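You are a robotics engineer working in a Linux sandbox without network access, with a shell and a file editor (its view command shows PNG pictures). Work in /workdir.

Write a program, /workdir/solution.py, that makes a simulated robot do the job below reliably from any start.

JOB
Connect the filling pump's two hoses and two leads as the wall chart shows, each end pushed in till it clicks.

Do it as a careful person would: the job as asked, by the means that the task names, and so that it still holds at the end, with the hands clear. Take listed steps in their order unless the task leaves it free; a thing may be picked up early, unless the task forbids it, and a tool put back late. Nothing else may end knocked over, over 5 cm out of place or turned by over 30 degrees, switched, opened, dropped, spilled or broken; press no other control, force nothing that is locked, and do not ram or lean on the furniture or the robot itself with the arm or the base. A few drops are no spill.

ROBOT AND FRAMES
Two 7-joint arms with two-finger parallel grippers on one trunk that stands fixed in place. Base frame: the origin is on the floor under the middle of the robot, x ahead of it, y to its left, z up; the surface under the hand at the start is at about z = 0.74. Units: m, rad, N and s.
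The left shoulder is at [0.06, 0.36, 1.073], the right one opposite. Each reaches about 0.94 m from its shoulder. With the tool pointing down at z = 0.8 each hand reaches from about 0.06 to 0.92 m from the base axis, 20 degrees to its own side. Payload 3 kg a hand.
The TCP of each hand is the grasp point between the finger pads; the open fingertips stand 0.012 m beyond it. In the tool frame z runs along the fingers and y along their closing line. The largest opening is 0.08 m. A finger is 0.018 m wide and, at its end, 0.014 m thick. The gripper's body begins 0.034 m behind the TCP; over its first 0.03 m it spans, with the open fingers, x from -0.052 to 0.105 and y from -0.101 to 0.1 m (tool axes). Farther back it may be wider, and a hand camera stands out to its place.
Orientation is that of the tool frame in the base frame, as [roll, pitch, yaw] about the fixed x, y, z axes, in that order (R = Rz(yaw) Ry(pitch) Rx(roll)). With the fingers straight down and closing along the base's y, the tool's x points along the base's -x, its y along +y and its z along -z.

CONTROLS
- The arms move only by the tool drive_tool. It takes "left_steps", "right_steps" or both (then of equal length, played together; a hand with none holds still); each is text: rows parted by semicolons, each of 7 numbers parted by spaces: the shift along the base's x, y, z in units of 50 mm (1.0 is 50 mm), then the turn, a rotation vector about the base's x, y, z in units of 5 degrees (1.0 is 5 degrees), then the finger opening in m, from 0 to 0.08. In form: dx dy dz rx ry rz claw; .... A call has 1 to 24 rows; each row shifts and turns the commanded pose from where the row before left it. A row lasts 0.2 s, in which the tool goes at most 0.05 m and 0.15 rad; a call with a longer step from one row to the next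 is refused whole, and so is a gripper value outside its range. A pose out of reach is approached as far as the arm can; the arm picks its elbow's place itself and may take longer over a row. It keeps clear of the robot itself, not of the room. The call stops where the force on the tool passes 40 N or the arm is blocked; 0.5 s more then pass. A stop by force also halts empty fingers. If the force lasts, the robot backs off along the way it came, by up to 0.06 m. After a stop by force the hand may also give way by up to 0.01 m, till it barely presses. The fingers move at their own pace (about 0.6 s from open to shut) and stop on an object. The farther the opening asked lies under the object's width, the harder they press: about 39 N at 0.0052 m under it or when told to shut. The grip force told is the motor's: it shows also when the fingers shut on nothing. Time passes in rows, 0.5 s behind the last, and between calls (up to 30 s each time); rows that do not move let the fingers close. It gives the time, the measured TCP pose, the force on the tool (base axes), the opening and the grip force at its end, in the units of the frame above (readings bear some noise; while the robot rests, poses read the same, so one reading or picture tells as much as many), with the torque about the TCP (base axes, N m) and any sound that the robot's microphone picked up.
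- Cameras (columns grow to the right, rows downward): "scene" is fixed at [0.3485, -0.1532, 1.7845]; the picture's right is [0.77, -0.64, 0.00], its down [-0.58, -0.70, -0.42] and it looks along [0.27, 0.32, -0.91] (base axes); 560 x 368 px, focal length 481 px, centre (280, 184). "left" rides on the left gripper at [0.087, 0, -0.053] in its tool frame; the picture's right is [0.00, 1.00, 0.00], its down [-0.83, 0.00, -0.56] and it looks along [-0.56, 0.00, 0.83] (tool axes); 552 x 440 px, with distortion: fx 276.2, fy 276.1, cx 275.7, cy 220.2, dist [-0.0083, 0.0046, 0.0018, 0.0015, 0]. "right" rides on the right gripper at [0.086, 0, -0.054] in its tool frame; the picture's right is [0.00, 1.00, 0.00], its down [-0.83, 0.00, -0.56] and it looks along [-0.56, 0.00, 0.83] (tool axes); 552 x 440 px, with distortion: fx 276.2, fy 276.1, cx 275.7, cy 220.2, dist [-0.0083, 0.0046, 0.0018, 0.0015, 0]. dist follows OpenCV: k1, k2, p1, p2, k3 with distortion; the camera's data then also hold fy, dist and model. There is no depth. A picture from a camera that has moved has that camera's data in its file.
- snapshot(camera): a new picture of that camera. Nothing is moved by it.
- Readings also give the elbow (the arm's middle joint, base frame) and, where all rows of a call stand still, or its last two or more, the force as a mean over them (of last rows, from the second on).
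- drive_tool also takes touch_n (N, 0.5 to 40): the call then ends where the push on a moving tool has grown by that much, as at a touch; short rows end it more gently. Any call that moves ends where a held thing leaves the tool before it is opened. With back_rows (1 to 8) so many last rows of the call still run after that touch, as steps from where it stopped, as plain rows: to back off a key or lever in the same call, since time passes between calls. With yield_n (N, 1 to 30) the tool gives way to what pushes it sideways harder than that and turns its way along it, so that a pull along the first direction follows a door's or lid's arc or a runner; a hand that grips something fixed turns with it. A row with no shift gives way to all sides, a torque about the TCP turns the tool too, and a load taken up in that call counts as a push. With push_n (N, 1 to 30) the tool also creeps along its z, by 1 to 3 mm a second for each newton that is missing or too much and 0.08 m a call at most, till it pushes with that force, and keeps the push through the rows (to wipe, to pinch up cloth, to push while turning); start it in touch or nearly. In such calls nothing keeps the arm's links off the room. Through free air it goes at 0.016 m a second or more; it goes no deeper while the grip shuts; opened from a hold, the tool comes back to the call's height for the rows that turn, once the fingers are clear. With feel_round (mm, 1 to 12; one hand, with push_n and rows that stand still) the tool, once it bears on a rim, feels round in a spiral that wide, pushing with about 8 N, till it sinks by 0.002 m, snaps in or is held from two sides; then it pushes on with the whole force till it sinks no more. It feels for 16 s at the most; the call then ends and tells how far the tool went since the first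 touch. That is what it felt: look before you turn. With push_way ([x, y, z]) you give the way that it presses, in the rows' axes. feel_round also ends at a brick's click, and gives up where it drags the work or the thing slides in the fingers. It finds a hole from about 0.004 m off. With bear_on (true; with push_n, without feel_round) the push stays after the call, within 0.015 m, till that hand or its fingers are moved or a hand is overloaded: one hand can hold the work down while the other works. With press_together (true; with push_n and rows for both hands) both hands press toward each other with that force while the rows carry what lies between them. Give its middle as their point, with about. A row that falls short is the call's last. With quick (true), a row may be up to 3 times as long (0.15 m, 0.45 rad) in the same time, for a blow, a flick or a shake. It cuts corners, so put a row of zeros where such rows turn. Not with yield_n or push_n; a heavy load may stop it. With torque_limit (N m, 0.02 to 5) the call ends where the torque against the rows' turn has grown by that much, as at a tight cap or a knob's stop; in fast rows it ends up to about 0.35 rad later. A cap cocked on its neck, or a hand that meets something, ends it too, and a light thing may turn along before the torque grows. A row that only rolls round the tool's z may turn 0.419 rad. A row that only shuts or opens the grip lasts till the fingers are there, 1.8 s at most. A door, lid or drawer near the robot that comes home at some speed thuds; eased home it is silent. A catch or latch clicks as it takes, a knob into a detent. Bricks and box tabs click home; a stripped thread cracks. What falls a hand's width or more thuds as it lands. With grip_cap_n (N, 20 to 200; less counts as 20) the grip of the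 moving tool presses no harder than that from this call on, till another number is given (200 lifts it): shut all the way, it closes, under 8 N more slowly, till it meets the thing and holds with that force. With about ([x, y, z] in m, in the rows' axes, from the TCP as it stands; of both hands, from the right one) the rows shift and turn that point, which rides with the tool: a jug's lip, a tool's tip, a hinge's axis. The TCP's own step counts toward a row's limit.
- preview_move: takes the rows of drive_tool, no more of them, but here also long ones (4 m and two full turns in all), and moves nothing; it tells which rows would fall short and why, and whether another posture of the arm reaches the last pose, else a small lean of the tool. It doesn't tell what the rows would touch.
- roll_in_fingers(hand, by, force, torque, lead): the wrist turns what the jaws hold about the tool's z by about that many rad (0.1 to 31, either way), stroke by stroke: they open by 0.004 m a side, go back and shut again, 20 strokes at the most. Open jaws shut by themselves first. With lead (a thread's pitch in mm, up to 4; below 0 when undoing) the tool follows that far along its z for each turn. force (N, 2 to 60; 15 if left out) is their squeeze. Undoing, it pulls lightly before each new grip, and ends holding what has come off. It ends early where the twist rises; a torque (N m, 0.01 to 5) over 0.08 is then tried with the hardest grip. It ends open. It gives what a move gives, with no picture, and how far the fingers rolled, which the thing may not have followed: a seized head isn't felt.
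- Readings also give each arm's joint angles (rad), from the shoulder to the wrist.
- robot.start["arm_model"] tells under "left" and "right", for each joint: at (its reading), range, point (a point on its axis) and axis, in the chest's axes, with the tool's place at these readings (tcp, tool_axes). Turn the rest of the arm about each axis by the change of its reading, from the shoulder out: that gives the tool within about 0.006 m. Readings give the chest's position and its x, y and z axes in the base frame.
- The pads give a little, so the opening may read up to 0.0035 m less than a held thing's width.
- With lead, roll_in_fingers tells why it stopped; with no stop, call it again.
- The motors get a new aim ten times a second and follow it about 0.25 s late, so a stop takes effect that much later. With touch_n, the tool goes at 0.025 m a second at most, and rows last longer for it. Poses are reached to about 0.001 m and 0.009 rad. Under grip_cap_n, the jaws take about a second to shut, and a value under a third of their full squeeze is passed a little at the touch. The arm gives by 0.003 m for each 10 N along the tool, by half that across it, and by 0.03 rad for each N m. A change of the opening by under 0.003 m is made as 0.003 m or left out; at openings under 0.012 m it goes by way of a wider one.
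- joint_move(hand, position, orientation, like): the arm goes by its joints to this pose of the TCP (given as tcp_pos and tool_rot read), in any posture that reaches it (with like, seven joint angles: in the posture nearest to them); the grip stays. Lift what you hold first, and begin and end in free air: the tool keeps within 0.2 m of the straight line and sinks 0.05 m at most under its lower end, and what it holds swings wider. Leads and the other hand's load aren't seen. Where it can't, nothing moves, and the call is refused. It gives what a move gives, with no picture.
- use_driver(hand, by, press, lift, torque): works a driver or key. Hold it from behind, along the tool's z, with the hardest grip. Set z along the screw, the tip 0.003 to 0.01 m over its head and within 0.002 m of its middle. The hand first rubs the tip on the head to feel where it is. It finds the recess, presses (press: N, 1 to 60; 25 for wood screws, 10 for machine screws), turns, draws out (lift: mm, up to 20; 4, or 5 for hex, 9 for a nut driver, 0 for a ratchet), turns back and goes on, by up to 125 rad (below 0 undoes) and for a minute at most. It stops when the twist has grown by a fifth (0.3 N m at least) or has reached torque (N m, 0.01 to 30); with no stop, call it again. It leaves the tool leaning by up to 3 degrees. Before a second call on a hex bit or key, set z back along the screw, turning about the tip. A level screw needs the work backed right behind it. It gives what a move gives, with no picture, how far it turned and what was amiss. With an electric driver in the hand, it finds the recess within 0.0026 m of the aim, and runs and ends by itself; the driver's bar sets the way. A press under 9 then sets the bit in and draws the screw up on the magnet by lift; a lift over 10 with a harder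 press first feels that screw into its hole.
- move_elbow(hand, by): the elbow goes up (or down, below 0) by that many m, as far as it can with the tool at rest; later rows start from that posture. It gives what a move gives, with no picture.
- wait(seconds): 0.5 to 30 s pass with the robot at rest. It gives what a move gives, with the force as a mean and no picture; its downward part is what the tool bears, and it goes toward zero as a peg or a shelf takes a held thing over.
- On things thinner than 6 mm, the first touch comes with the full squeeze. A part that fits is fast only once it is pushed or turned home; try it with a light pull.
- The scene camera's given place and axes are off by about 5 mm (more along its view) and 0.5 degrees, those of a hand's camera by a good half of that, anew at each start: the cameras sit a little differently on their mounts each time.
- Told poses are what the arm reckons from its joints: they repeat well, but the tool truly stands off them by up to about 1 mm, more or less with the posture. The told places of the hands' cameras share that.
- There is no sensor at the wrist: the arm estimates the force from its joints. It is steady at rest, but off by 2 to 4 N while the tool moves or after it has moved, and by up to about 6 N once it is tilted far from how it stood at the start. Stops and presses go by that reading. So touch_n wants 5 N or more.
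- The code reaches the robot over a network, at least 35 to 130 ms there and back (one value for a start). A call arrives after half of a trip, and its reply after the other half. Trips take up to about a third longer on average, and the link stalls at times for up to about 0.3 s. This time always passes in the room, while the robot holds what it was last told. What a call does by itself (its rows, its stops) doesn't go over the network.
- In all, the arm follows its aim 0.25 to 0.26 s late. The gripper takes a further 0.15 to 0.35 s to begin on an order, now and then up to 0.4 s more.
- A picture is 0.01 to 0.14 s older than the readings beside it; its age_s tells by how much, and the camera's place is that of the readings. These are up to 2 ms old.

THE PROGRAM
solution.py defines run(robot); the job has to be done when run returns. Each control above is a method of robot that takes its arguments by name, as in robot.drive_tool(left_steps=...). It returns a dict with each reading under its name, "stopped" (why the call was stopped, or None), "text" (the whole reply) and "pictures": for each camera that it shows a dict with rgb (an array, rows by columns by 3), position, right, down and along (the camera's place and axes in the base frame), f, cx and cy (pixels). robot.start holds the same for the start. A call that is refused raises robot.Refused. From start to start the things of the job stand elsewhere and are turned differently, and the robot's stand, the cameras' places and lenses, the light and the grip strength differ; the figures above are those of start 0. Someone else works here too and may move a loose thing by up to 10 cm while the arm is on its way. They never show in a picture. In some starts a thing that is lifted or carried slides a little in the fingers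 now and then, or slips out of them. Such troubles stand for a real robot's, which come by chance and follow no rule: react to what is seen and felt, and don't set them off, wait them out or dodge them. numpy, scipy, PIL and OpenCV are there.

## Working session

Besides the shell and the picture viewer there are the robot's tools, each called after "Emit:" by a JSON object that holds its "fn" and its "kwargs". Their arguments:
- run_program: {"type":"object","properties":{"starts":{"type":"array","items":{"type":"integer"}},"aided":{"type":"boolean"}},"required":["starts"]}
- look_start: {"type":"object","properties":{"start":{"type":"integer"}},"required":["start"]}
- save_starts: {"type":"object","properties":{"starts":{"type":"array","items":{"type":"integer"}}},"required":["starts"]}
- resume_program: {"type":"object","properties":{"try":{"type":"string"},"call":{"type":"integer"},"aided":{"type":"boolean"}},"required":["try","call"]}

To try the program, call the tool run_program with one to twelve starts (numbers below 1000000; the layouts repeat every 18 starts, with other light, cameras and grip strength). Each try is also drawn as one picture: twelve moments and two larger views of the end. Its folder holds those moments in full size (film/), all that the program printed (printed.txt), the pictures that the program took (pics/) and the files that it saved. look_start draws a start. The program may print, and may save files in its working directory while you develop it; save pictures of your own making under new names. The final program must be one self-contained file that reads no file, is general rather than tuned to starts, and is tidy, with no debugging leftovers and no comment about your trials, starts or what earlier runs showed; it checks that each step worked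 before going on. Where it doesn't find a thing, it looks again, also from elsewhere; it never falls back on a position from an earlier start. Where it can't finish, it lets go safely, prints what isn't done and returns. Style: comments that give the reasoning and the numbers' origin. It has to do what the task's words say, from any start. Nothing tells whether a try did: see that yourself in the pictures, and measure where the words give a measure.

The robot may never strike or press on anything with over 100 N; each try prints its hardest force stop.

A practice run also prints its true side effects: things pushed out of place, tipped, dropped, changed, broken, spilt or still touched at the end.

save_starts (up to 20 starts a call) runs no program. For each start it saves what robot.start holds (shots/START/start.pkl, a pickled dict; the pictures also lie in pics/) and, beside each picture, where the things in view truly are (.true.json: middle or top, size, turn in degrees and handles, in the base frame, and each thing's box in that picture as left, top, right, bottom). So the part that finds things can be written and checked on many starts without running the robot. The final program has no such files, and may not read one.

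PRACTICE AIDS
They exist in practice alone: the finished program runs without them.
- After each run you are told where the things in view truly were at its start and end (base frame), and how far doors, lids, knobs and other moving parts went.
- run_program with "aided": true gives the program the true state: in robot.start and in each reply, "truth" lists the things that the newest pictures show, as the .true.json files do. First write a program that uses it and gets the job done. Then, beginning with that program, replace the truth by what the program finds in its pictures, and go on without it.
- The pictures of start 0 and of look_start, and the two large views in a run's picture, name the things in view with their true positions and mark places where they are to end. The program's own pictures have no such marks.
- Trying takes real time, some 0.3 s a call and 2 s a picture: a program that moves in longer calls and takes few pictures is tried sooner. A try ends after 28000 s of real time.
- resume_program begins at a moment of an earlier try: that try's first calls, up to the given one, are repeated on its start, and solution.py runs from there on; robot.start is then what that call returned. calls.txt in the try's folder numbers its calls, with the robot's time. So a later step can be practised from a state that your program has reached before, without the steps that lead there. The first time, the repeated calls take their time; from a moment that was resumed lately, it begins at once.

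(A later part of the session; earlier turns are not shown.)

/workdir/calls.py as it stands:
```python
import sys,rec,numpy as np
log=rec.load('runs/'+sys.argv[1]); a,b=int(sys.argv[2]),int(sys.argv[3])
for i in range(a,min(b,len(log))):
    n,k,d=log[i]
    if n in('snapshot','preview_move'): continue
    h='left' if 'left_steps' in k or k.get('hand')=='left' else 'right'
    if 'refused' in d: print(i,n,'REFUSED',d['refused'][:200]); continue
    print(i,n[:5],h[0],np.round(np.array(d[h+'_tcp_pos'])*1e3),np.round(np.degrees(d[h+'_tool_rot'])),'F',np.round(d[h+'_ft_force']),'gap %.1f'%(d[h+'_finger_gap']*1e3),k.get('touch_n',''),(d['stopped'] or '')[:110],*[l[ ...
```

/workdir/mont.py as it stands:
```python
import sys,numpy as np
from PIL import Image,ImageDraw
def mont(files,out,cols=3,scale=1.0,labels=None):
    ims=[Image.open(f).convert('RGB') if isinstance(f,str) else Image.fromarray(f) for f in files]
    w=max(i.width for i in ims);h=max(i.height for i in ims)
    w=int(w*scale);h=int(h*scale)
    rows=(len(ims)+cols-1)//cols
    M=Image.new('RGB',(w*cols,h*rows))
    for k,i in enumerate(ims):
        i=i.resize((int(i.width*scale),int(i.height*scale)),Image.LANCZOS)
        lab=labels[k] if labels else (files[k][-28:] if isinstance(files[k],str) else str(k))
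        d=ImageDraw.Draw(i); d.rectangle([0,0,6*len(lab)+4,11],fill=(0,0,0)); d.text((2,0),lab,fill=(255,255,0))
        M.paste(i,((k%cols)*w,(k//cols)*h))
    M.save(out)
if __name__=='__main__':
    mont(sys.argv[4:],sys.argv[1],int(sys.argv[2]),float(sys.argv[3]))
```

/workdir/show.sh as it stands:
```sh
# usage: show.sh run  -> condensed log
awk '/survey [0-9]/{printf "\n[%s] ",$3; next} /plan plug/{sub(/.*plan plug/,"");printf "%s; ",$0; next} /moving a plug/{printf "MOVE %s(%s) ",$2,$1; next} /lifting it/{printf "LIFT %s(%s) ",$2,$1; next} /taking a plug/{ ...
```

```bash
cd /workdir && sed -n 1160,1435p sol.py; cat tail.py
```

```text
        return [(grip.place + up, grip.rotation), (out + up, grip.rotation), (low + up, end.rotation), (low, end.rotation)]

    def who_can(self, grip, onward):
        """The hand that can make the grip and go on through the poses, with its whole way; or None."""
        poses = [self.above(grip.place, grip.rotation), (grip.place + 0.13 * Z, grip.rotation), (grip.place, grip.rotation)] + onward
        first = self.hand_for((grip.place[1] + onward[-1][0][1]) / 2)
        best = 0.08, None
        for hand in sorted(self.hands, key=lambda hand: hand is not first):
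            best = max(best, (hand.arm.posture(poses)[0], hand), key=lambda choice: choice[0])
            if best[0] > 0.2:
                break
        return best[1] and (best[1], poses)

    def can_go_on(self, plug):
        """Whether a plug that lay so could be taken straight to its socket."""
        grip = true_grip(plug)
        return (self.fits(replace(grip, place=grip.place + 0.01 * X))
                and bool(self.who_can(grip, self.way_to_socket(grip, plug.cord.open_sockets[0]))))

    def good_spots(self, cord, near):
        return (spot for spot in islice(self.bench.free_spots(cord, near), 30) if self.can_go_on(Plug(cord, *spot)))

    def next_step(self):
        """Handle one plug or cord by the step of least cost that the arms can make. Returns whether there was one.

        A cord is only plugged in while nothing lies on it, and is then finished at once; otherwise
        its second end would wind round another cord. Leads go before hoses, whose wide loops would
        cover them, and the front hose goes first, as the other's bow could sweep it off the bench."""
        crossings = self.bench.crossings()
        self.on_crossings(crossings)
        steps = []
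        for cord in filter(lambda cord: cord.open_sockets, self.cords):
            found = self.bench.plugs[cord] or [self.bench.infer_plug(cord)]
            if found[0] is None:
                continue
            late = 2 * (cord.misses // 3) + cord.is_hose * (0.5 + 0.5 * (np.mean([plug.centre[0] for plug in found]) - self.face_x + 0.3))
            covered = cord not in crossings or any(on_top for _, _, on_top in crossings[cord])
            if cord.anchor or not covered or cord.lifts >= 3:       # by then it only seems covered
                late -= 1 if cord.anchor else 0.1 * bool(cord.lifts)
                steps += [(late, self.try_to_connect, found[0]), (late + 0.02, self.try_to_move, found[0])]
            for plug in found if not cord.anchor else ():
                for grip in islice(self.rough_grips(plug), 12):
                    start = grip.behind if plug is found[0] else cord.length + BODY - grip.behind
                    risk = risk_of_lift(crossings[cord], start) if cord in crossings else 0.3
                    if grip.behind < cord.length / 2:
                        steps.append((late + 0.05 + grip.cost + risk, self.try_to_lift, plug, grip))
        return any(step(*things) for _, step, *things in sorted(steps, key=lambda step: step[0]))

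    def try_to_connect(self, plug):
        for grip in self.true_grips(plug):
            plan = self.who_can(grip, self.way_to_socket(grip, plug.cord.open_sockets[0]))
            if plan:
                self.connect(*plan, grip, plug)
                return True
        return False

    def try_to_move(self, plug):
        spots = list(islice(self.good_spots(plug.cord, plug.centre), 4))
        for grip in islice(self.rough_grips(plug), 24):
            for spot, yaw in spots:
                way = self.way_to_spot(grip, plug, spot, yaw)
                plan = way and self.who_can(grip, way)
                if plan:
                    print(f"{plug.cord.name}: moving a plug to a free spot")
                    plug.cord.spots.append(spot)
                    self.relocate(*plan, grip, plug)
                    return True
        return False

    def try_to_lift(self, plug, grip):
        for outer in self.bench.free_lanes(plug.cord)[:20:5]:
            way = self.way_to_lane(grip, plug, outer)
            plan = way and self.who_can(grip, way)
            if plan:
                print(f"{plug.cord.name}: lifting it clear of the others")
                plug.cord.lifts += self.relocate(*plan, grip, plug)
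                return True
        return False

    # ------------------------------------------------------------ handling the plugs

    def hover(self, hand, poses, grip):
        """Come down over a grip. Returns the pictures taken on the way, or none if something is in the way."""
        self.make_way(hand)
        hand.enter(poses)
        hand.opening = grip.opening
        views = []
        for height in (0.13, 0.08, 0.04):
            hand.move(grip.place + height * Z, grip.rotation, step=CAREFUL)
            if hand.stopped:
                self.rise(hand)
                self.find_sockets()
                self.keep_in_line()
                return []
            views.append(hand.look())
        return views

    def touch_down(self, hand, place, rotation):
        """Lower the fingertips onto the bench. Returns whether they got there."""
        hand.move(place + 0.012 * Z, rotation, step=0.005, touch_n=6)
        for _ in range(2):      # the force reading is rough enough to stop a move in free air
            hand.move(place - 0.005 * Z, rotation, step=0.002, touch_n=5)
            if hand.position[2] < place[2] + 0.002:
                return True
        return False

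    def grasp(self, hand, grip):
        """Shut on what is at the grip. Returns how far the TCP is above the bench, or None."""
        if not self.touch_down(hand, grip.place, grip.rotation):
            return None
        bench = hand.position[2] - tip_depth(grip.tilt)
        hand.shift(0.001 * Z)
        hand.set_fingers(0)
        return hand.position[2] - bench

    def let_go(self, hand, width):
        """Open just enough not to push anything aside; above the cords open wider, so that nothing stays caught."""
        hand.set_fingers(max(hand.gap, width) + 0.010)
        hand.shift(0.009 * Z, step=0.005)
        hand.set_fingers(0.045)
        hand.shift(0.05 * Z, step=0.02)
        self.rise(hand)

    def holds(self, hand):
        return hand.gap > 0.0012

    def holds_plug(self, hand, cord):
        return abs(hand.gap - 2 * cord.radius) < 0.0016

    def carry(self, hand, poses):
        """Take what the hand holds through the poses. Returns whether it got there."""
        for pose in poses:
            hand.move(*pose, step=0.03, smooth=True)
            self.on_way(hand, pose)
            if not (self.holds(hand) and hand.is_at(pose[0], 0.015)):
                return False
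        return True

    def relocate(self, hand, poses, grip, plug):
        """Take a cord by a rough grip and lay it down at the last pose. Returns whether it got there."""
        cord = plug.cord
        spot = np.append(grip.place[:2], BENCH_Z + cord.radius / 2) + lattice(*[np.arange(-0.004, 0.0041, 0.001)] * 2, 0)
        if not any(likeness(view.sample(view.rgb, spot) / np.median(view.rgb[:280], (0, 1)), cord, 1).max() > 0.5
                   for view in self.hover(hand, poses, grip)[:1]):
            self.failed_grips.append(grip)
            self.rise(hand)     # it has been moved: survey again
            return False
        if grip.raised:
            hand.move(grip.place + (grip.raised + 0.001) * Z, grip.rotation, step=0.003, touch_n=6)
            hand.set_fingers(0)
        # Wider than the plug, the fingers have caught a neighbour as well.
        held = self.holds_plug(hand, cord) if grip.raised else self.grasp(hand, grip) and 0.0012 < hand.gap < 2 * cord.radius + 0.002
        arrived = bool(held) and self.carry(hand, poses[3:-1])
        if arrived:
            self.touch_down(hand, *poses[-1])
            hand.shift(0.001 * Z)
        else:
            self.failed_grips.append(grip)
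            if held:
                self.lay_down(hand, cord)
        self.let_go(hand, 0.008)
        return arrived

    def connect(self, hand, poses, grip, plug):
        cord, socket = plug.cord, plug.cord.open_sockets[0]
        print(f"{cord.name}: taking a plug to {socket.name}")
        seen = plug.refined(self.hover(hand, poses, grip), self.cords)
        if seen.fit < 0.5 or np.linalg.norm(seen.centre - plug.centre) > 0.008:
            self.failed_grips.append(grip)
            return self.rise(hand)      # it has been moved: survey again
        grip.place = true_grip(seen).place
        grip.yaw += wrap(seen.yaw - plug.yaw)
        way = self.way_to_socket(grip, socket)
        height = self.grasp(hand, grip)
        if height is None or not self.holds_plug(hand, cord):
            self.failed_grips.append(grip)
            return self.let_go(hand, 2 * cord.radius)
        # From the TCP to the middle of the body's front, with the hand turned toward the devices.
        front = np.array([(seen.centre - hand.position) @ heading(seen.yaw) + BODY / 2, 0, cord.radius - height])
        self.on_grasp(hand, seen, front)
        if self.carry(hand, way[:-1]) and self.holds_plug(hand, cord) and self.plug_in(hand, socket, front):
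            socket.taken = True
            cord.spots.clear()
            print(f"{cord.name}: clicked into {socket.name}")
            return self.leave_socket(hand, socket)
        cord.misses += 1
        self.lay_down(hand, cord)
        self.let_go(hand, 2 * cord.radius)
        self.find_sockets()
        self.keep_in_line()

    def leave_socket(self, hand, socket):
        hand.set_fingers(2 * socket.cord.radius + 0.010)
        hand.shift(np.array([-0.015, 0, 0.04]))
        self.rise(hand)

    def on_grasp(self, *a): pass
    def on_aim(self, *a): pass
    def on_way(self, *a): pass
    def on_crossings(self, *a): pass

    def plug_in(self, hand, socket, front):
        """Find the hole with the pin and push the plug home. Returns whether it clicked."""
        cord, square = socket.cord, attitude(0, TILT)
        # With the hand 22 mm low, the camera sees the socket over the plug, between the fingers.
        hand.move(socket.place - front - (cord.pin + 0.02) * X - 0.022 * Z, square, step=0.02)
        hole = sight_hole(hand.look(), socket.place - 0.001 * X)
        if hole is None:
            return False
        home = np.array([self.face_x, hole[1] + 0.0004, hole[2]]) - front
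        start = home - (cord.pin + 0.005) * X
        # A hole takes a pin from about 2 mm off, and under a push too light to twist the plug in the
        # fingers the pin goes at least 3 mm in. As its place in the fingers is only known to 3 mm,
        # a doubtful depth is compared with that of a touch well beside the hole.
        face = np.inf
        for offset in 0.001 * np.array([0 * Y, 6 * Y, 0 * Y, 2.5 * Z, -2.5 * Z, 2 * Y, -2 * Y, 5 * Z, -5 * Z]):
            hand.settle(start + offset, square)
            self.on_aim(hand, socket, hole, front)
            hand.shift(0.012 * X, step=0.002, touch_n=9)
            depth = hand.position[0] - home[0] + cord.pin
            if depth > min(0.0045, face + 0.002):
                # Going back toward the hole's own height on the way in turns a slanting plug toward level.
                if self.push_home(hand, socket, home + offset * [1, 1, 0.3]):
                    return True
                break
            face = min(face, depth)
            hand.shift((start[0] - hand.position[0]) * X, step=0.01)
            if not self.holds_plug(hand, cord):
                break
        hand.shift((start[0] - 0.005 - hand.position[0]) * X, step=0.003)
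        return False

    def push_home(self, hand, socket, home):
        """Push a plug whose pin is in the hole till it clicks, the TCP then being at `home`. Returns whether it did."""
        square = attitude(0, TILT)
        for force in (24, 27, 27):      # the plugs take 15 to 20 N
            # The arm gives by 7 mm under that push.
            hand.move(home + 0.007 * X, square, step=0.002, touch_n=force)
            if hand.clicked or hand.rock(np.array([self.face_x + 0.004, home[1], SOCKET_Z]), force):
                return True
            # A plug that jams stands 6 mm out. It stays there when let go, and loses any twist it had in the fingers.
            home = np.array([self.face_x, home[1], SOCKET_Z]) + SEATED
            hand.set_fingers(2 * socket.cord.radius + 0.006)
            hand.move(home - 0.006 * X, square, step=0.002)
            hand.set_fingers(0)
            if not self.holds_plug(hand, socket.cord):
                break
        return False

    def lay_down(self, hand, cord):
        """Put what the hand still holds on a free spot, where it will lie flat for a new grip."""
        if self.holds(hand):
            lane = np.array([min(hand.position[0], self.face_x - TURN_ROOM), hand.position[1], CARRY])
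            hand.move(lane, step=0.02)
            below = Grip(np.append(lane[:2], BENCH_Z + tip_depth(TILT)), 0.0, TILT, 0.0)
            ends = (true_grip(Plug(cord, *spot)) for spot in self.good_spots(cord, below.place))
            end = next((end for end in ends if hand.arm.follow(hand.joints, [(end.place + 0.05 * Z, end.rotation),
                                                                             (end.place, end.rotation)])[0] > 0.05), below)
            hand.move(end.place + 0.05 * Z, end.rotation, step=0.02)
            self.touch_down(hand, end.place, end.rotation)
            hand.shift(0.001 * Z)


def run(robot):
    job = Job(robot)
    try:
        job.work()
    except (GiveUp, robot.Refused) as reason:
        print("Stopped:", reason)
    for hand in job.hands:
        if hand.position[2] < HIGH - 0.06:
            job.let_go(hand, 0.016)
    job.make_way(None)
    for socket in job.sockets:
        if not socket.taken:
            print(f"Not done: the {socket.cord.name} is not in {socket.name}.")


# ======== development hooks ========
import sys as _sys, time as _time, traceback as _tb
_sys.path.insert(0,'/workdir')
import rec as _rec
np.set_printoptions(precision=1,suppress=True,linewidth=200)
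_run=run; _LOG=[]; _R=[None]
def _log(*a): _LOG.append('%4d '%len(getattr(_R[0],'log',[]) if not isinstance(_R[0],_rec.Replay) else range(_R[0].i+1))+' '.join(str(x) for x in a))
print_=print
def print(*a): _log(*a)
def _tp(cord,near):
    T=getattr(_R[0],'truth',None) if not isinstance(_R[0],_rec.Replay) else None
    n=cord.colour+(' coupling' if 'hose' in cord.name else ' plug')
    if not T or n not in T: return None
    return min(T[n],key=lambda t:np.linalg.norm(np.array(t['centre'])-near))
def _og(s,hand,seen,front):
    t=_tp(seen.cord,seen.centre); hand.look(); t2=_tp(seen.cord,seen.centre)
    m='   grasp %s yaw %.0f fit %.2f front %s gap %.1f'%(hand.name[0],np.degrees(wrap(seen.yaw)),seen.fit,front*1e3,hand.gap*1e3)
    if t:
        e=seen.centre+heading(seen.yaw)*seen.cord.pin/2-t['centre']; m+=' err along/side/z %s tilt %s z %.0f -> %s z %.0f'%(np.array([e@heading(seen.yaw),e@heading(seen.yaw+np.pi/2),e[2]])*1e3,t['tilt'],(t['centre'][2]-.74)*1e3,t2['tilt'],(t2['centre'][2]-.74)*1e3)
    _log(m)
def _oa(s,hand,socket,hole,front):
    hand.look(); t=_tp(socket.cord,hand.position)
    m='   aim hole-survey %s'%((hole-socket.place)*1e3)
    if t: m+=' true-believed %s true z-790 %.0f tilt %s'%((t['centre']-(hand.position+front+(socket.cord.pin/2-.015)*X))*1e3,t['centre'][2]*1e3-790,t['tilt'])
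    _log(m)
_C=[None]
def _ow(s,hand,pose):
    if not _WAY or hand.position[2]<1.0 or hand.position[2]<pose[0][2]-.02: return
    cord=_C[0]; r=s.robot.snapshot(camera='scene'); n=cord.colour+(' coupling' if cord.is_hose else ' plug')
    ts=[t for t in r.get('truth',[]) if t['name']==n and np.linalg.norm(np.array(t['centre'])-hand.position)>.04]
    hi=[(t['name'],round(t['centre'][2]-.74,3)) for t in r.get('truth',[]) if ('plug' in t['name'] or 'coupling' in t['name']) and t['name']!=n and .76<t['centre'][2] and abs(t['centre'][2]-.79)>.002]
    _log('   way hand',(hand.position-[0,0,.74])*1e3,'far',[((np.array(t['centre'])-[0,0,.74])*1e3).round().tolist()+[t['tilt']] for t in ts])
    if hi: _log('HOOK',hi)
Job.on_crossings=lambda s,cr:_log('X',' | '.join(c.colour[:3]+':'+' '.join('%s%s'%('u' if u else 'O',o.colour[:3]) for d,o,u in v) for c,v in cr.items() if v))
_WAY=True
Job.on_way=_ow; Job.on_grasp=_og; Job.on_aim=_oa
def _wrapm(name,f):
    old=getattr(Job,name)
    def g(s,*a,**k):
        r=old(s,*a,**k); f(s,r,*a,**k); return r
    setattr(Job,name,g)
_wrapm('push',lambda s,r,d,f,l,F:_log('push',d.name,'%.4f -> %.4f'%(f,r[0]),r[1]))
_wrapm('grasp',lambda s,r,h,g:_log('   grip',h.name[0],g.place*1e3,'yaw %.0f tilt %.0f open %.0f behind %s'%(np.degrees(g.yaw),np.degrees(g.tilt),g.opening*1e3,g.behind and round(g.behind,3)),'height',r and round(r*1e3,1),'z %.1f gap %.1f'%(h.position[2]*1e3,h.gap*1e3)))
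_rl=Job.relocate
def _rl2(s,hand,poses,grip,plug):
    _log('   plan plug',plug.centre[:2]*1e3,'yaw %.0f fit %.2f raised %.1f'%(np.degrees(wrap(plug.yaw)),plug.fit,grip.raised*1e3),'UNSEEN %.0f'%(plug.unseen*1e3) if plug.unseen else '','to',poses[-1][0][:2]*1e3); _C[0]=plug.cord; return _rl(s,hand,poses,grip,plug)
_rk=Hand.rock
def _rk2(s,p,f):
    c=_rk(s,p,f); _log('      rock',np.degrees(turn_between(attitude(0,TILT),s.rotation))[1:].round().astype(int).tolist().__repr__().replace(' ',''),'to face %.1f'%((s.position[0]-_J[0].face_x)*1e3),'click',c,'gap %.1f'%(s.gap*1e3),s.stopped); return c
Hand.rock=_rk2
Job.relocate=_rl2
_N=[0]
def _sv(s,r,*a):
    _N[0]+=1
    if not isinstance(_R[0],_rec.Replay): cv2.imwrite('bench%02d.jpg'%_N[0],(np.clip(s.bench.rgb[...,::-1]*.8,0,1)*255).astype(np.uint8))
    _log('survey',_N[0])
_wrapm('survey',_sv)
_drive=drive
def drive(ways,*a,**k):
    p0={h:h.position.copy() for h in ways}
    _drive(ways,*a,**k); c=any(h.clicked for h in ways)
    if any(h.popped for h in ways): _log('!! POP')
    for h,(d,w) in ways.items():
        e=h.position-p0[h]-d
        if k.get('touch_n',0) in(9,24,27) : _log('      push',k['touch_n'],'to face %.1f'%((h.position[0]-_J[0].face_x)*1e3),'stopped',h.stopped,'click',c,'gap %.1f'%(h.gap*1e3))
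        elif 'touch_n' not in k and 'push_n' not in k and (h.stopped or np.linalg.norm(e)>.011 and np.linalg.norm(d)>0): _log('      !! move',h.name,'short',e*1e3,'at',h.position*1e3,'stopped',h.stopped)
_J=[None]; _init=Job.__init__
def _ji(s,r): _J[0]=s; _init(s,r)
Job.__init__=_ji
def run(robot):
    r=robot if hasattr(type(robot),'_out') else _rec.Rec(robot); _R[0]=r; t0=_time.process_time()
    if r is not robot: r.__dict__['i_']=0
    try: _run(r)
    except Exception: _log(_tb.format_exc()); print_(_tb.format_exc()[-700:])
    finally:
        if r is not robot: r.save(); open('dev.txt','w').write('\n'.join(_LOG)+'\n')
    print_('clicks',sum('clicked into' in l for l in _LOG),'takes',sum('taking' in l for l in _LOG),'lifts',sum('lifting' in l for l in _LOG),'hooks',sum('HOOK' in l for l in _LOG),'moves',sum('moving a plug' in l for l in _LOG),'rocks',sum(' rock ' in l for l in _LOG),'aims',sum(' aim ' in l for l in _LOG),'odd',sum('!!' in l for l in _LOG),'cpu %.0f'%(_time.process_time()-t0),[l for l in _LOG if 'Stopped' in l or 'Not done' in l][:2])
```

```bash
cd /workdir && grep -n "" runs/024_start55/dev.txt | awk -F: '$1>=1' | grep -v " aim " | sed -n '38,125p' | cut -c1-220; python3 mont.py v/d.png 4 0.42 runs/024_start55/bench0[2-9].jpg runs/024_start55/bench1[0-3].jpg
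```

```text
40: 184    way hand [511.5 378.  408.2] far [[517.0, 377.0, 69.0, 6]]
41: 186    way hand [512.4 377.4 332.7] far [[519.0, 415.0, 17.0, 35]]
42: 202 survey 5
43: 202 X bla:Ored Ored | blu:uyel uyel | red:uyel uyel ubla ubla
44: 202 black lead: taking a plug to 12 V unit DC
45: 214    grip l [533.  411.9 754.9] yaw 120 tilt 30 open 27 behind 0.0 height 15.9 z 756.2 gap 12.1
46: 215    grasp l yaw 120 fit 0.69 front [26.7  0.  -9.9] gap 12.1 err along/side/z [ 1.6 -0.4 -1. ] tilt 90 z 7 -> 90 z 7
48: 224       push 9 to face -33.2 stopped True click False gap 12.1
50: 230       push 9 to face -35.0 stopped True click False gap 12.1
52: 235       push 9 to face -32.4 stopped False click False gap 12.1
53: 236       push 24 to face -25.6 stopped False click True gap 12.1
54: 236 black lead: clicked into 12 V unit DC
55: 246 survey 6
56: 246 X blu:uyel uyel | red:uyel uyel ubla
57: 246 black lead: moving a plug to a free spot
58: 246    plan plug [512.6  51.9] yaw -69 fit 0.77 raised 0.0  to [521.7 167.1]
59: 258    grip l [512.6  51.9 753.1] yaw 86 tilt 8 open 37 behind 0.0 height 14.0 z 754.6 gap 12.1
60: 276 survey 7
61: 276 X blu:uyel uyel | red:uyel uyel ubla
62: 276 black lead: taking a plug to pump POWER
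63: 292 survey 8
64: 292 X blu:uyel uyel | red:uyel uyel ubla
65: 292 black lead: taking a plug to pump POWER
66: 304    grip r [496.  113.1 754.9] yaw 118 tilt 30 open 29 behind 0.0 height 16.0 z 756.3 gap 12.2
67: 305    grasp r yaw 103 fit 0.60 front [ 26.7   0.  -10. ] gap 12.2 err along/side/z [21.6  2.  -1. ] tilt 90 z 7 -> 90 z 7
68: 339 push pump 0.6535 -> 0.6680 True
69: 357 push pump 0.6680 -> 0.6759 True
70: 375 push pump 0.6759 -> 0.6829 True
71: 393 survey 9
72: 393 X red:uyel uyel ubla
73: 393 black lead: taking a plug to pump POWER
74: 405    grip r [515.2 137.8 754.9] yaw 126 tilt 30 open 27 behind 0.0 height 16.0 z 756.2 gap 12.1
75: 406    grasp r yaw 126 fit 0.63 front [ 26.9   0.  -10. ] gap 12.1 err along/side/z [ 0.9  0.2 -1. ] tilt 90 z 7 -> 90 z 7
77: 416       push 9 to face -40.6 stopped True click False gap 12.2
79: 422       push 9 to face -40.3 stopped True click False gap 12.1
81: 428       push 9 to face -40.2 stopped True click False gap 12.1
83: 432       push 9 to face -39.5 stopped True click False gap 12.2
85: 438       push 9 to face -41.6 stopped True click False gap 12.2
87: 444       push 9 to face -40.7 stopped True click False gap 12.2
89: 450       push 9 to face -42.4 stopped True click False gap 12.2
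91: 455       push 9 to face -41.6 stopped True click False gap 12.2
93: 461       push 9 to face -41.3 stopped True click False gap 12.2
94: 493 push pump 0.6865 -> 0.6872 True
95: 511 push pump 0.6872 -> 0.6924 True
96: 529 push pump 0.6924 -> 0.6971 True
97: 547 survey 10
98: 547 X red:uyel uyel ubla
99: 547 black lead: taking a plug to pump POWER
100: 559    grip r [517.9 176.5 754.9] yaw -2 tilt 30 open 53 behind 0.0 height 15.6 z 756.1 gap 12.2
101: 560    grasp r yaw -17 fit 0.60 front [26.4  0.  -9.6] gap 12.2 err along/side/z [ 1.2 -3.4 -6. ] tilt 93 z 12 -> 93 z 12
103: 570       push 9 to face -39.3 stopped True click False gap 12.1
105: 575       push 9 to face -38.3 stopped True click False gap 12.1
107: 581       push 9 to face -39.3 stopped True click False gap 12.1
109: 587       push 9 to face -39.5 stopped True click False gap 12.2
111: 593       push 9 to face -39.6 stopped True click False gap 12.2
113: 599       push 9 to face -39.0 stopped True click False gap 12.2
115: 604       push 9 to face -39.0 stopped True click False gap 12.2
117: 608       push 9 to face -38.8 stopped True click False gap 12.2
119: 614       push 9 to face -38.1 stopped True click False gap 12.2
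120: 646 push pump 0.6985 -> 0.7086 True
121: 664 push pump 0.7086 -> 0.7106 True
122: 682 push pump 0.7106 -> 0.7192 True
123: 700 survey 11
124: 700 X red:uyel uyel ubla
125: 700 blue hose: taking a plug to can OUTLET
126: 712    grip l [448.2 401.5 754.9] yaw 92 tilt 30 open 31 behind 0.0 height 16.0 z 756.4 gap 15.8
127: 713    grasp l yaw 92 fit 0.75 front [26.6  0.  -8.1] gap 15.8 err along/side/z [ 0.4 -0.5 -1.1] tilt 91 z 9 -> 91 z 9
129: 721       push 9 to face -37.1 stopped False click False gap 15.8
130: 722       push 24 to face -26.0 stopped False click True gap 15.6
131: 722 blue hose: clicked into can OUTLET
132: 732 survey 12
133: 732 X red:uyel uyel ubla ublu
134: 732 blue hose: taking a plug to pump IN
135: 744    grip l [448.6  14.4 754.9] yaw -96 tilt 30 open 31 behind 0.0 height 15.8 z 756.3 gap 15.8
136: 745    grasp l yaw -96 fit 0.73 front [27.6  0.  -7.9] gap 15.8 err along/side/z [ 1.5 -0.5 -0.1] tilt 90 z 8 -> 90 z 8
138: 755       push 9 to face -37.7 stopped False click False gap 15.8
139: 756       push 24 to face -25.4 stopped False click True gap 15.8
140: 756 blue hose: clicked into pump IN
141: 766 survey 13
142: 766 X red:uyel uyel ublu ubla ublu
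143: 766 red hose: lifting it clear of the others
144: 766    plan plug [523.5 -82.4] yaw -101 fit 0.82 raised 0.0  to [ 481.7 -232.9]
145: 777    grip l [523.5 -82.4 753.1] yaw -101 tilt 8 open 30 behind 0.0 height None z 789.2 gap 29.6
146: 789 survey 14
147: 789 X red:uyel uyel ublu ubla ublu
148: 789 red hose: lifting it clear of the others
149: 789    plan plug [523.8 -82.3] yaw -100 fit 0.83 raised 0.0  to [ 481.7 -232.9]
150: 800    grip l [523.8 -82.3 753.1] yaw -75 tilt 8 open 42 behind 0.0 height None z 759.3 gap 41.5
```

View /workdir/v/d.png

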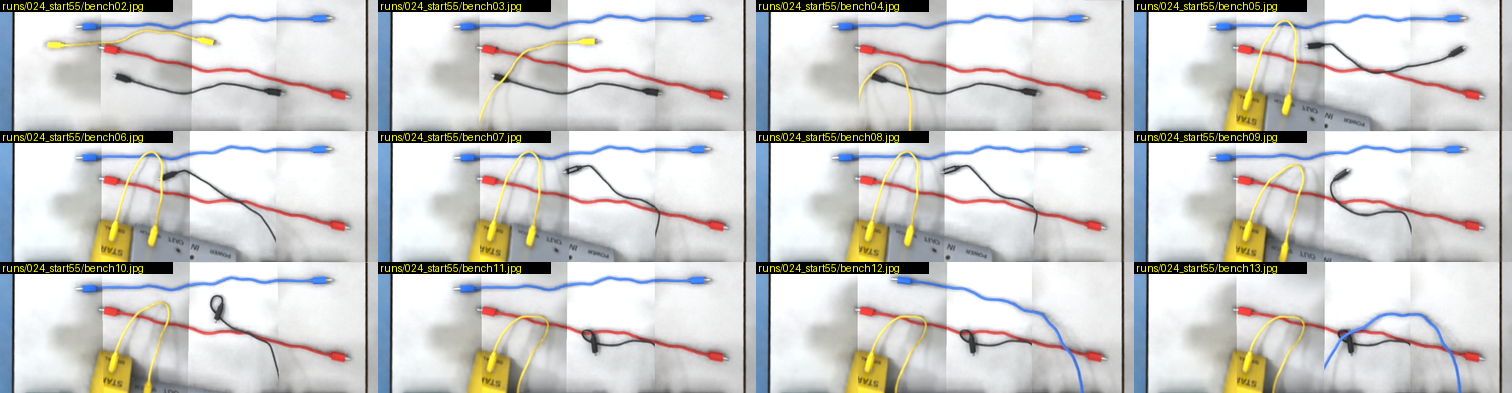

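```bash
cd /workdir && cat t22.py ld.py | head -70; python3 calls.py 024_start55 286 306 | cut -c1-150; for r in 56 58 60 62 63; do echo "== $r"; sh show.sh 024_start$r | sed 's/aim([a-z0-9]*) p9:[-0-9.]* //g' | tail -n +2 | cut -c1-230; echo; done
```

```text
from ld import *
import sys,re,time
from PIL import Image
def bench_of(run,n=1):
    """Job + bench for the n-th survey of a run."""
    log=rec.load('runs/'+run); L=[l for l in open(f'runs/{run}/dev.txt') if re.search(r'survey \d',l) and 'aim' not in l]
    call=int(L[n-1].split()[0]); j,V,log=job_at('runs/'+run,call,log)
    ids=[i for i in range(call) if log[i][0]=='snapshot'][-4:]
    ps=np.array([log[i-1][2][h+'_tcp_pos'] for i in ids[::2] for h in('left','right')])
    j.face_x=ps[:,0].mean()+BENCH_DEPTH-.08; j.middle_y=ps[:,1].mean()
    j.bench=Bench(V,j.cords,j.face_x,j.middle_y); return j
def nine(s):
    log=rec.load(f'runs/009_start{s}'); r=R(); r.start=log[0][2]; j=Job(r); V=[];S=[]
    for h in('left','right'):
        ps=[rec.pic(d,h) for n,k,d in log[1:] if h in d['pictures']]
        off=lens_offset([View(p,np.zeros(3)) for p in ps[:4]]); V+=[View(p,off) for p in ps[4:]]; S+=[View(p,off) for p in ps[:4]]
    j.face_views=S; j.find_sockets(); j.face_x=.771 if s in(21,24,25) else .721; j.middle_y=np.mean([d.middle[1] for d in j.devices])
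    j.bench=Bench(V,j.cords,j.face_x,j.middle_y)
    for m in j.bench.maps.values(): m[-45:]=0
    return j
if __name__=='__main__':
  ims=[]
  for name,j in [(s,nine(s)) for s in range(18,27)]+[(r,bench_of(r)) for r in('013_start54','014_start54','014_start55','014_start56','014_start58','013_start58','012_start41')]:
    b=j.bench; ends={}
    for c in j.cords:
        ps=sorted(b.find_plugs(c),key=lambda p:p.centre[1])
        if len(ps)==2: ends[c]=[p.centre for p in ps]
    t0=time.time(); cr=b.crossings(ends)
    print(name,'%.1fs'%(time.time()-t0),' | '.join(c.colour+': '+' '.join('%s%s%d'%('u' if u else 'O',o.colour[:3],d*1e3) for d,o,u in v) for c,v in cr.items()))
    ims.append(np.clip(b.rgb[20:290,80:820]*.8,0,1)*255)
  ims=[np.uint8(i) for i in ims[:9]]+[np.zeros_like(np.uint8(ims[0]))]
  Image.fromarray(np.vstack([np.hstack(ims[i:i+2]) for i in range(0,10,2)])).save('v/d.png')
from sol import *
import rec
np.set_printoptions(precision=3,suppress=True,linewidth=190)
class R: pass
def job_at(run,call,log=None):
    """Job with the survey that ended at `call`."""
    log=log or rec.load(run); r=R(); r.start=log[0][2]; j=Job(r); S=[]
    for h in j.hands:
        ps=[d for n,k,d in log[1:] if h.name in d['pictures']][:4]
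        h.lens_offset=lens_offset([View(rec.pic(d,h.name),np.zeros(3)) for d in ps])
    off={h.name:h.lens_offset for h in j.hands}
    ids=[i for i in range(call) if log[i][0]=='snapshot'][-4:]
    V=[View(rec.pic(log[i][2]),off[log[i][1]['camera']]) for i in ids]
    return j,V,log
286 drive l [ 481.  212. 1029.] [-180.    6.  180.] F [-0.  1.  2.] gap 80.1  
289 drive l [ 482.  411. 1031.] [-180.    6. -180.] F [-1.  1.  2.] gap 80.1  
292 drive l [ 361.  521. 1060.] [-180.    0.  180.] F [-1.  1.  2.] gap 80.1  
293 drive r [ 497.  116. 1010.] [-180.   30.  -67.] F [-1.  0.  2.] gap 80.1  
294 drive r [496. 116. 885.] [180.  30. -67.] F [-1.  1.  2.] gap 28.9  
296 drive r [496. 115. 834.] [180.  30. -67.] F [0. 0. 2.] gap 28.9  
298 drive r [496. 115. 795.] [180.  30. -67.] F [ 0. -1.  2.] gap 28.9  
300 drive r [497. 113. 767.] [180.  30. -63.] F [-0. -2.  0.] gap 28.9 6 
301 drive r [496. 113. 755.] [-180.   30.  -62.] F [-1.  0.  1.] gap 28.9 5 stopped in row 9 (right hand): the force on the tool changed by as much as
302 drive r [496. 113. 756.] [-180.   30.  -62.] F [-0.  0.  1.] gap 28.9  
303 drive r [496. 113. 756.] [-180.   30.  -62.] F [-0.  1.  1.] gap 12.2  
305 drive r [496. 113. 815.] [180.  30. -63.] F [0. 0. 0.] gap 12.2  
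== 56
[1] 62 X bla:ured Oblu Oyel Ored | yel:ublu ubla Ored | blu:ured ubla Oyel | red:ubla uyel Oblu Obla LIFT yellow(62) [521.3 154.3] yaw 118 fit 0.78 raised 0.0 to [461.6 202. ]; gy 118 tilt 8 open 26 b0.0 h 13.9 gap 11.9; 
[2] 98 X bla:ured Oblu | blu:ured ubla | red:Oblu Obla TAKE yellow SIGNAL(98) gy -91 tilt 30 open 27 b0.0 h 15.7 gap 11.9; p24:-24.5CLICK 
[3] 132 X bla:ured Oblu | blu:ured ubla uyel | red:uyel Oblu Obla TAKE yellow SWITCH(132) gy 113 tilt 30 open 27 b0.0 h 16.1 gap 12.3; p24:-31.4 rock:-25.6CLICK 
[4] 167 X bla:ured Oblu | blu:ured ubla uyel uyel | red:Oblu Obla LIFT black(167) [566.9 26.9] yaw -91 fit 0.65 raised 7.5 to [461.6 42. ]; 177 !! move left short [ 1.5 -0.1 5.5] at [568.3 28.1 766.3] stopped True 
[5] 189 X bla:ured | red:Obla LIFT black(189) [615.2 385. ] yaw 85 fit 0.74 raised 0.0 to [461.6 412. ]; gy -70 tilt 8 open 37 b0.0 h 14.2 gap 11.9; 
[6] 225 X blu:ured uyel uyel | red:Oblu TAKE black DC(225) gy 104 tilt 30 open 27 b0.0 h 16.1 gap 12.3; p24:-30.5 rock:-26.8CLICK 
[7] 274 X blu:ubla ured uyel uyel | red:Oblu ubla TAKE black POWER(274) gy -110 tilt 30 open 27 b0.0 h 15.8 gap 12.3; p24:-27.1CLICK 
[8] 318 X blu:ured uyel uyel | red:Oblu ubla LIFT red(318) [ 520.6 -229.7] yaw -97 fit 0.88 raised 0.0 to [ 481.6 -212. ]; gy -97 tilt 8 open 22 b0.031 h 14.3 gap 5.3; 
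[9] 355 X blu:uyel uyel TAKE red INLET(355) gy -91 tilt 30 open 31 b0.0 h 15.9 gap 15.7; p24:-24.9CLICK 
[10] 389 X blu:uyel uyel TAKE red OUT(389) gy 96 tilt 30 open 31 b0.0 h 15.8 gap 15.7; p24:-24.8CLICK 
[11] 423 X blu:ured uyel uyel LIFT blue(423) [508. 464.5] yaw 99 fit 0.89 raised 0.0 to [471.6 442. ]; gy 99 tilt 8 open 30 b0.0 h 13.9 gap 15.7; 
[12] 460 X TAKE blue OUTLET(460) gy 90 tilt 30 open 31 b0.0 h 15.6 gap 15.7; p24:-27.4CLICK 
[13] 494 X TAKE blue IN(494) gy -94 tilt 30 open 31 b0.0 h 16.0 gap 15.7; p24:-26.5CLICK 

== 58
[1] 70 X bla:ublu | yel:Ored | blu:Obla | red:uyel MOVE yellow(70) [ 610.5 -110.7] yaw -83 fit 0.79 raised 7.5 to [556.8 -9.2]; 
[2] 99 X bla:ublu uyel Ored | yel:Obla | blu:Obla | red:ubla TAKE yellow SIGNAL(99) gy -81 tilt 30 open 27 b0.0 h 16.1 gap 12.5; p24:-25.3CLICK 
[3] 131 X bla:ublu Ored | blu:Obla | red:uyel ubla TAKE yellow SWITCH(131) gy 107 tilt 30 open 27 b0.0 h 15.7 gap 12.1; p24:-25.8CLICK 
[4] 165 X bla:ublu Ored | blu:Obla | red:uyel uyel ubla LIFT black(165) [497.1 446.9] yaw 102 fit 0.72 raised 0.0 to [461.8 450.8]; gy 102 tilt 8 open 26 b0.0 h 14.3 gap 12.1; 
[5] 201 X red:uyel uyel TAKE black DC(201) gy 89 tilt 30 open 27 b0.0 h 15.8 gap 12.1; p24:-29.0 rock:-25.5CLICK 
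[6] 250 X blu:ubla | red:uyel uyel TAKE black POWER(250) gy -117 tilt 30 open 27 b0.0 h 15.9 gap 12.1; p24:-27.7CLICK 
[7] 292 X red:uyel uyel ubla TAKE blue OUTLET(292) gy 87 tilt 30 open 31 b0.0 h 16.0 gap 15.6; p24:-25.3CLICK 
[8] 324 X red:uyel uyel ubla TAKE blue IN(324) gy -88 tilt 30 open 31 b0.0 h 15.9 gap 15.6; p24:-26.2CLICK 
[9] 356 X red:uyel uyel ublu ubla LIFT red(356) [653.3 282.6] yaw 80 fit 0.77 raised 0.0 to [481.8 140.8]; gy 55 tilt 8 open 33 b0.175 h 14.3 gap 5.1; 
[10] 392 X TAKE red INLET(392) gy -77 tilt 30 open 31 b0.0 h 16.2 gap 15.6; p24:-25.5CLICK 
[11] 434 X TAKE red OUT(434) gy 98 tilt 30 open 31 b0.0 h 15.8 gap 15.6; p24:-30.0 rock:-24.0CLICK 

== 60
[1] 90 X bla:ured ublu | yel:ured | blu:Obla | red:Oyel Obla LIFT black(90) [636.8 449.4] yaw 75 fit 0.82 raised 0.0 to [631.7 552.2]; gy 75 tilt 8 open 26 b0.0 h 13.7 gap 12.0; 
[2] 126 X bla:Oyel | yel:ured ubla | red:Oyel TAKE black DC(126) gy 94 tilt 30 open 27 b0.0 h 16.2 gap 12.0; p24:-30.6 rock:-26.7CLICK 
[3] 177 X yel:ured ubla | red:Oyel MOVE black(177) [671.1 171.6] yaw -86 fit 0.77 raised 0.0 to [626.7 287.2]; gy -61 tilt 26 open 37 b0.0 h 15.9 gap 12.0; 
[4] 207 X yel:ured ubla | red:Oyel MOVE black(207) [625.5 282.7] yaw -47 fit 0.75 raised 0.0 to [646.7 402.2]; gy -72 tilt 8 open 37 b0.0 h 13.9 gap 12.0; 
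[5] 237 X yel:ured | red:Oyel MOVE black(237) [628. 392.] yaw -39 fit 0.71 raised 0.0 to [604.2 407.3]; gy -43 tilt 8 open 20 b0.031 h 14.1 gap 2.4; 
[6] 267 X yel:ured | red:Oyel TAKE black POWER(267) gy -62 tilt 30 open 27 b0.0 h 16.1 gap 12.0; p24:-24.8CLICK 
[7] 300 X yel:ured ubla ubla | red:Oyel LIFT yellow(300) [601.5 489.4] yaw 128 fit 0.88 raised 0.0 to [521.7 222.2]; gy 128 tilt 8 open 26 b0.0 h 14.3 gap 12.0; 
[8] 337 X TAKE yellow SIGNAL(337) gy -80 tilt 30 open 27 b0.0 h 15.9 gap 12.0; p24:-30.3 rock:-24.2CLICK 
[9] 375 X blu:uyel TAKE yellow SWITCH(375) gy 88 tilt 30 open 27 b0.0 h 16.0 gap 12.0; p24:-25.1CLICK 
[10] 409 X blu:uyel uyel | red:uyel LIFT red(409) [521.7 579.1] yaw 107 fit 0.94 raised 0.0 to [541.7 552.2]; gy 107 tilt 8 open 30 b0.0 h 14.1 gap 15.6; 
[11] 447 X blu:ured uyel uyel | red:Oblu TAKE red INLET(447) gy -89 tilt 30 open 31 b0.0 h 15.7 gap 15.6; p24:-25.3CLICK 
[12] 479 X MOVE red(479) [563.2 326.1] yaw 90 fit 0.82 raised 7.5 to [646.7 227.2]; 
[13] 508 X blu:ured uyel uyel TAKE red OUT(508) gy 55 tilt 30 open 31 b0.0 h 15.4 gap 15.9; p24:-24.9CLICK 
[14] 541 X blu:ured uyel uyel LIFT blue(541) [504.7 497. ] yaw 108 fit 0.90 raised 0.0 to [521.7 537.2]; gy 108 tilt 8 open 30 b0.0 h 14.1 gap 15.6; 
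[15] 578 X TAKE blue OUTLET(578) gy 90 tilt 30 open 31 b0.0 h 16.1 gap 15.6; p24:-27.0CLICK 
[16] 610 X TAKE blue IN(610) gy -91 tilt 30 open 31 b0.0 h 15.9 gap 15.9; p24:-24.9CLICK 

== 62
[1] 60 X bla:ured | blu:ured | red:Obla Oblu TAKE yellow SIGNAL(60) gy -88 tilt 30 open 27 b0.0 h 15.8 gap 12.0; p24:-23.5CLICK 
[2] 93 X bla:ured | blu:ured | red:Obla Oblu TAKE yellow SWITCH(93) gy 95 tilt 30 open 27 b0.0 h 15.9 gap 12.0; p24:-27.3CLICK 
[3] 126 X bla:ured | blu:ured | red:uyel uyel Obla Oblu LIFT black(126) [570.9 413.9] yaw 88 fit 0.86 raised 0.0 to [511.6 453.4]; gy 88 tilt 8 open 26 b0.0 h 14.1 gap 12.0; 154 !! move left short [-0.3 -0.5 1.5] at [510.9 453. 76
[4] 163 X bla:Ored Oblu | blu:ured ubla | red:uyel uyel Oblu ubla TAKE black DC(163) gy 90 tilt 30 open 27 b0.0 h 15.9 gap 12.2; p24:-33.1 rock:-28.2CLICK 
[5] 228 X blu:ured | red:uyel uyel ubla Oblu MOVE black(228) [485. 73.6] yaw -93 fit 0.71 raised 7.5 to [596.6 183.4]; 
[6] 257 X blu:ured | red:uyel uyel Oblu TAKE black POWER(257) gy -42 tilt 30 open 27 b0.0 h 16.0 gap 12.0; p24:-25.9CLICK 
[7] 300 X blu:ured | red:uyel uyel Oblu LIFT blue(300) [558.8 460.8] yaw 70 fit 0.89 raised 0.0 to [511.6 438.4]; gy 70 tilt 8 open 30 b0.0 h 14.4 gap 15.8; 
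[8] 337 X blu:Ored | red:uyel ublu TAKE blue OUTLET(337) gy 90 tilt 30 open 31 b0.0 h 15.8 gap 15.7; p24:-28.1CLICK 
[9] 369 X red:uyel ublu TAKE blue IN(369) gy -94 tilt 30 open 31 b0.0 h 15.7 gap 15.7; p24:-24.5CLICK 
[10] 403 X red:uyel uyel LIFT red(403) [446.9 442.8] yaw 98 fit 0.91 raised 0.0 to [481.6 423.4]; gy 98 tilt 8 open 30 b0.0 h 14.2 gap 15.7; 
[11] 441 X TAKE red INLET(441) gy -91 tilt 30 open 31 b0.0 h 15.9 gap 15.7; p24:-24.7CLICK 
[12] 475 X TAKE red OUT(475) gy 95 tilt 30 open 31 b0.0 h 16.4 gap 15.7; p24:-37.1 rock:-36.0 
[13] 578 X MOVE red(578) [660. 134.2] yaw 44 fit 0.69 raised 0.0 to [532.1 43.9]; gy 15 tilt 8 open 33 b0.063 h 14.3 gap 5.0; 
[14] 608 X TAKE red OUT(608) gy 55 tilt 30 open 31 b0.0 h 16.1 gap 16.6; p24:-27.6CLICK 

== 63
[1] 68 X bla:uyel | yel:Obla TAKE yellow SIGNAL(68) gy -101 tilt 30 open 27 b0.0 h 16.0 gap 11.9; p24:-26.5CLICK 
[2] 102 X bla:uyel MOVE yellow(102) [615.9 207.7] yaw 63 fit 0.71 raised 0.0 to [564.4 128.7]; gy 63 tilt 8 open 14 b0.031 h 14.3 gap 2.4; 
[3] 132 X TAKE yellow SWITCH(132) gy 71 tilt 30 open 27 b0.0 h 15.8 gap 11.9; p24:-25.6CLICK 
[4] 166 X TAKE black DC(166) gy 104 tilt 30 open 27 b0.0 h 15.8 gap 11.9; p24:-26.9CLICK 
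[5] 198 X MOVE black(198) [660.2 27.3] yaw -56 fit 0.74 raised 0.0 to [581.1 159.7]; gy -60 tilt 26 open 20 b0.063 h 15.6 gap 2.0; 
[6] 228 X TAKE black POWER(228) gy -52 tilt 30 open 27 b0.0 h 15.8 gap 11.9; p24:-26.6CLICK 
[7] 260 X TAKE blue OUTLET(260) gy 88 tilt 30 open 31 b0.0 h 16.1 gap 15.6; p24:-25.4CLICK 
[8] 294 X red:ublu TAKE blue IN(294) gy -97 tilt 30 open 31 b0.0 h 15.7 gap 15.6; p24:-27.0CLICK 
[9] 326 X TAKE red INLET(326) gy -91 tilt 30 open 31 b0.0 h 15.6 gap 15.6; p24:-26.5CLICK 
[10] 360 X TAKE red OUT(360) gy 92 tilt 30 open 31 b0.0 h 15.9 gap 15.6; p24:-25.9CLICK 
```

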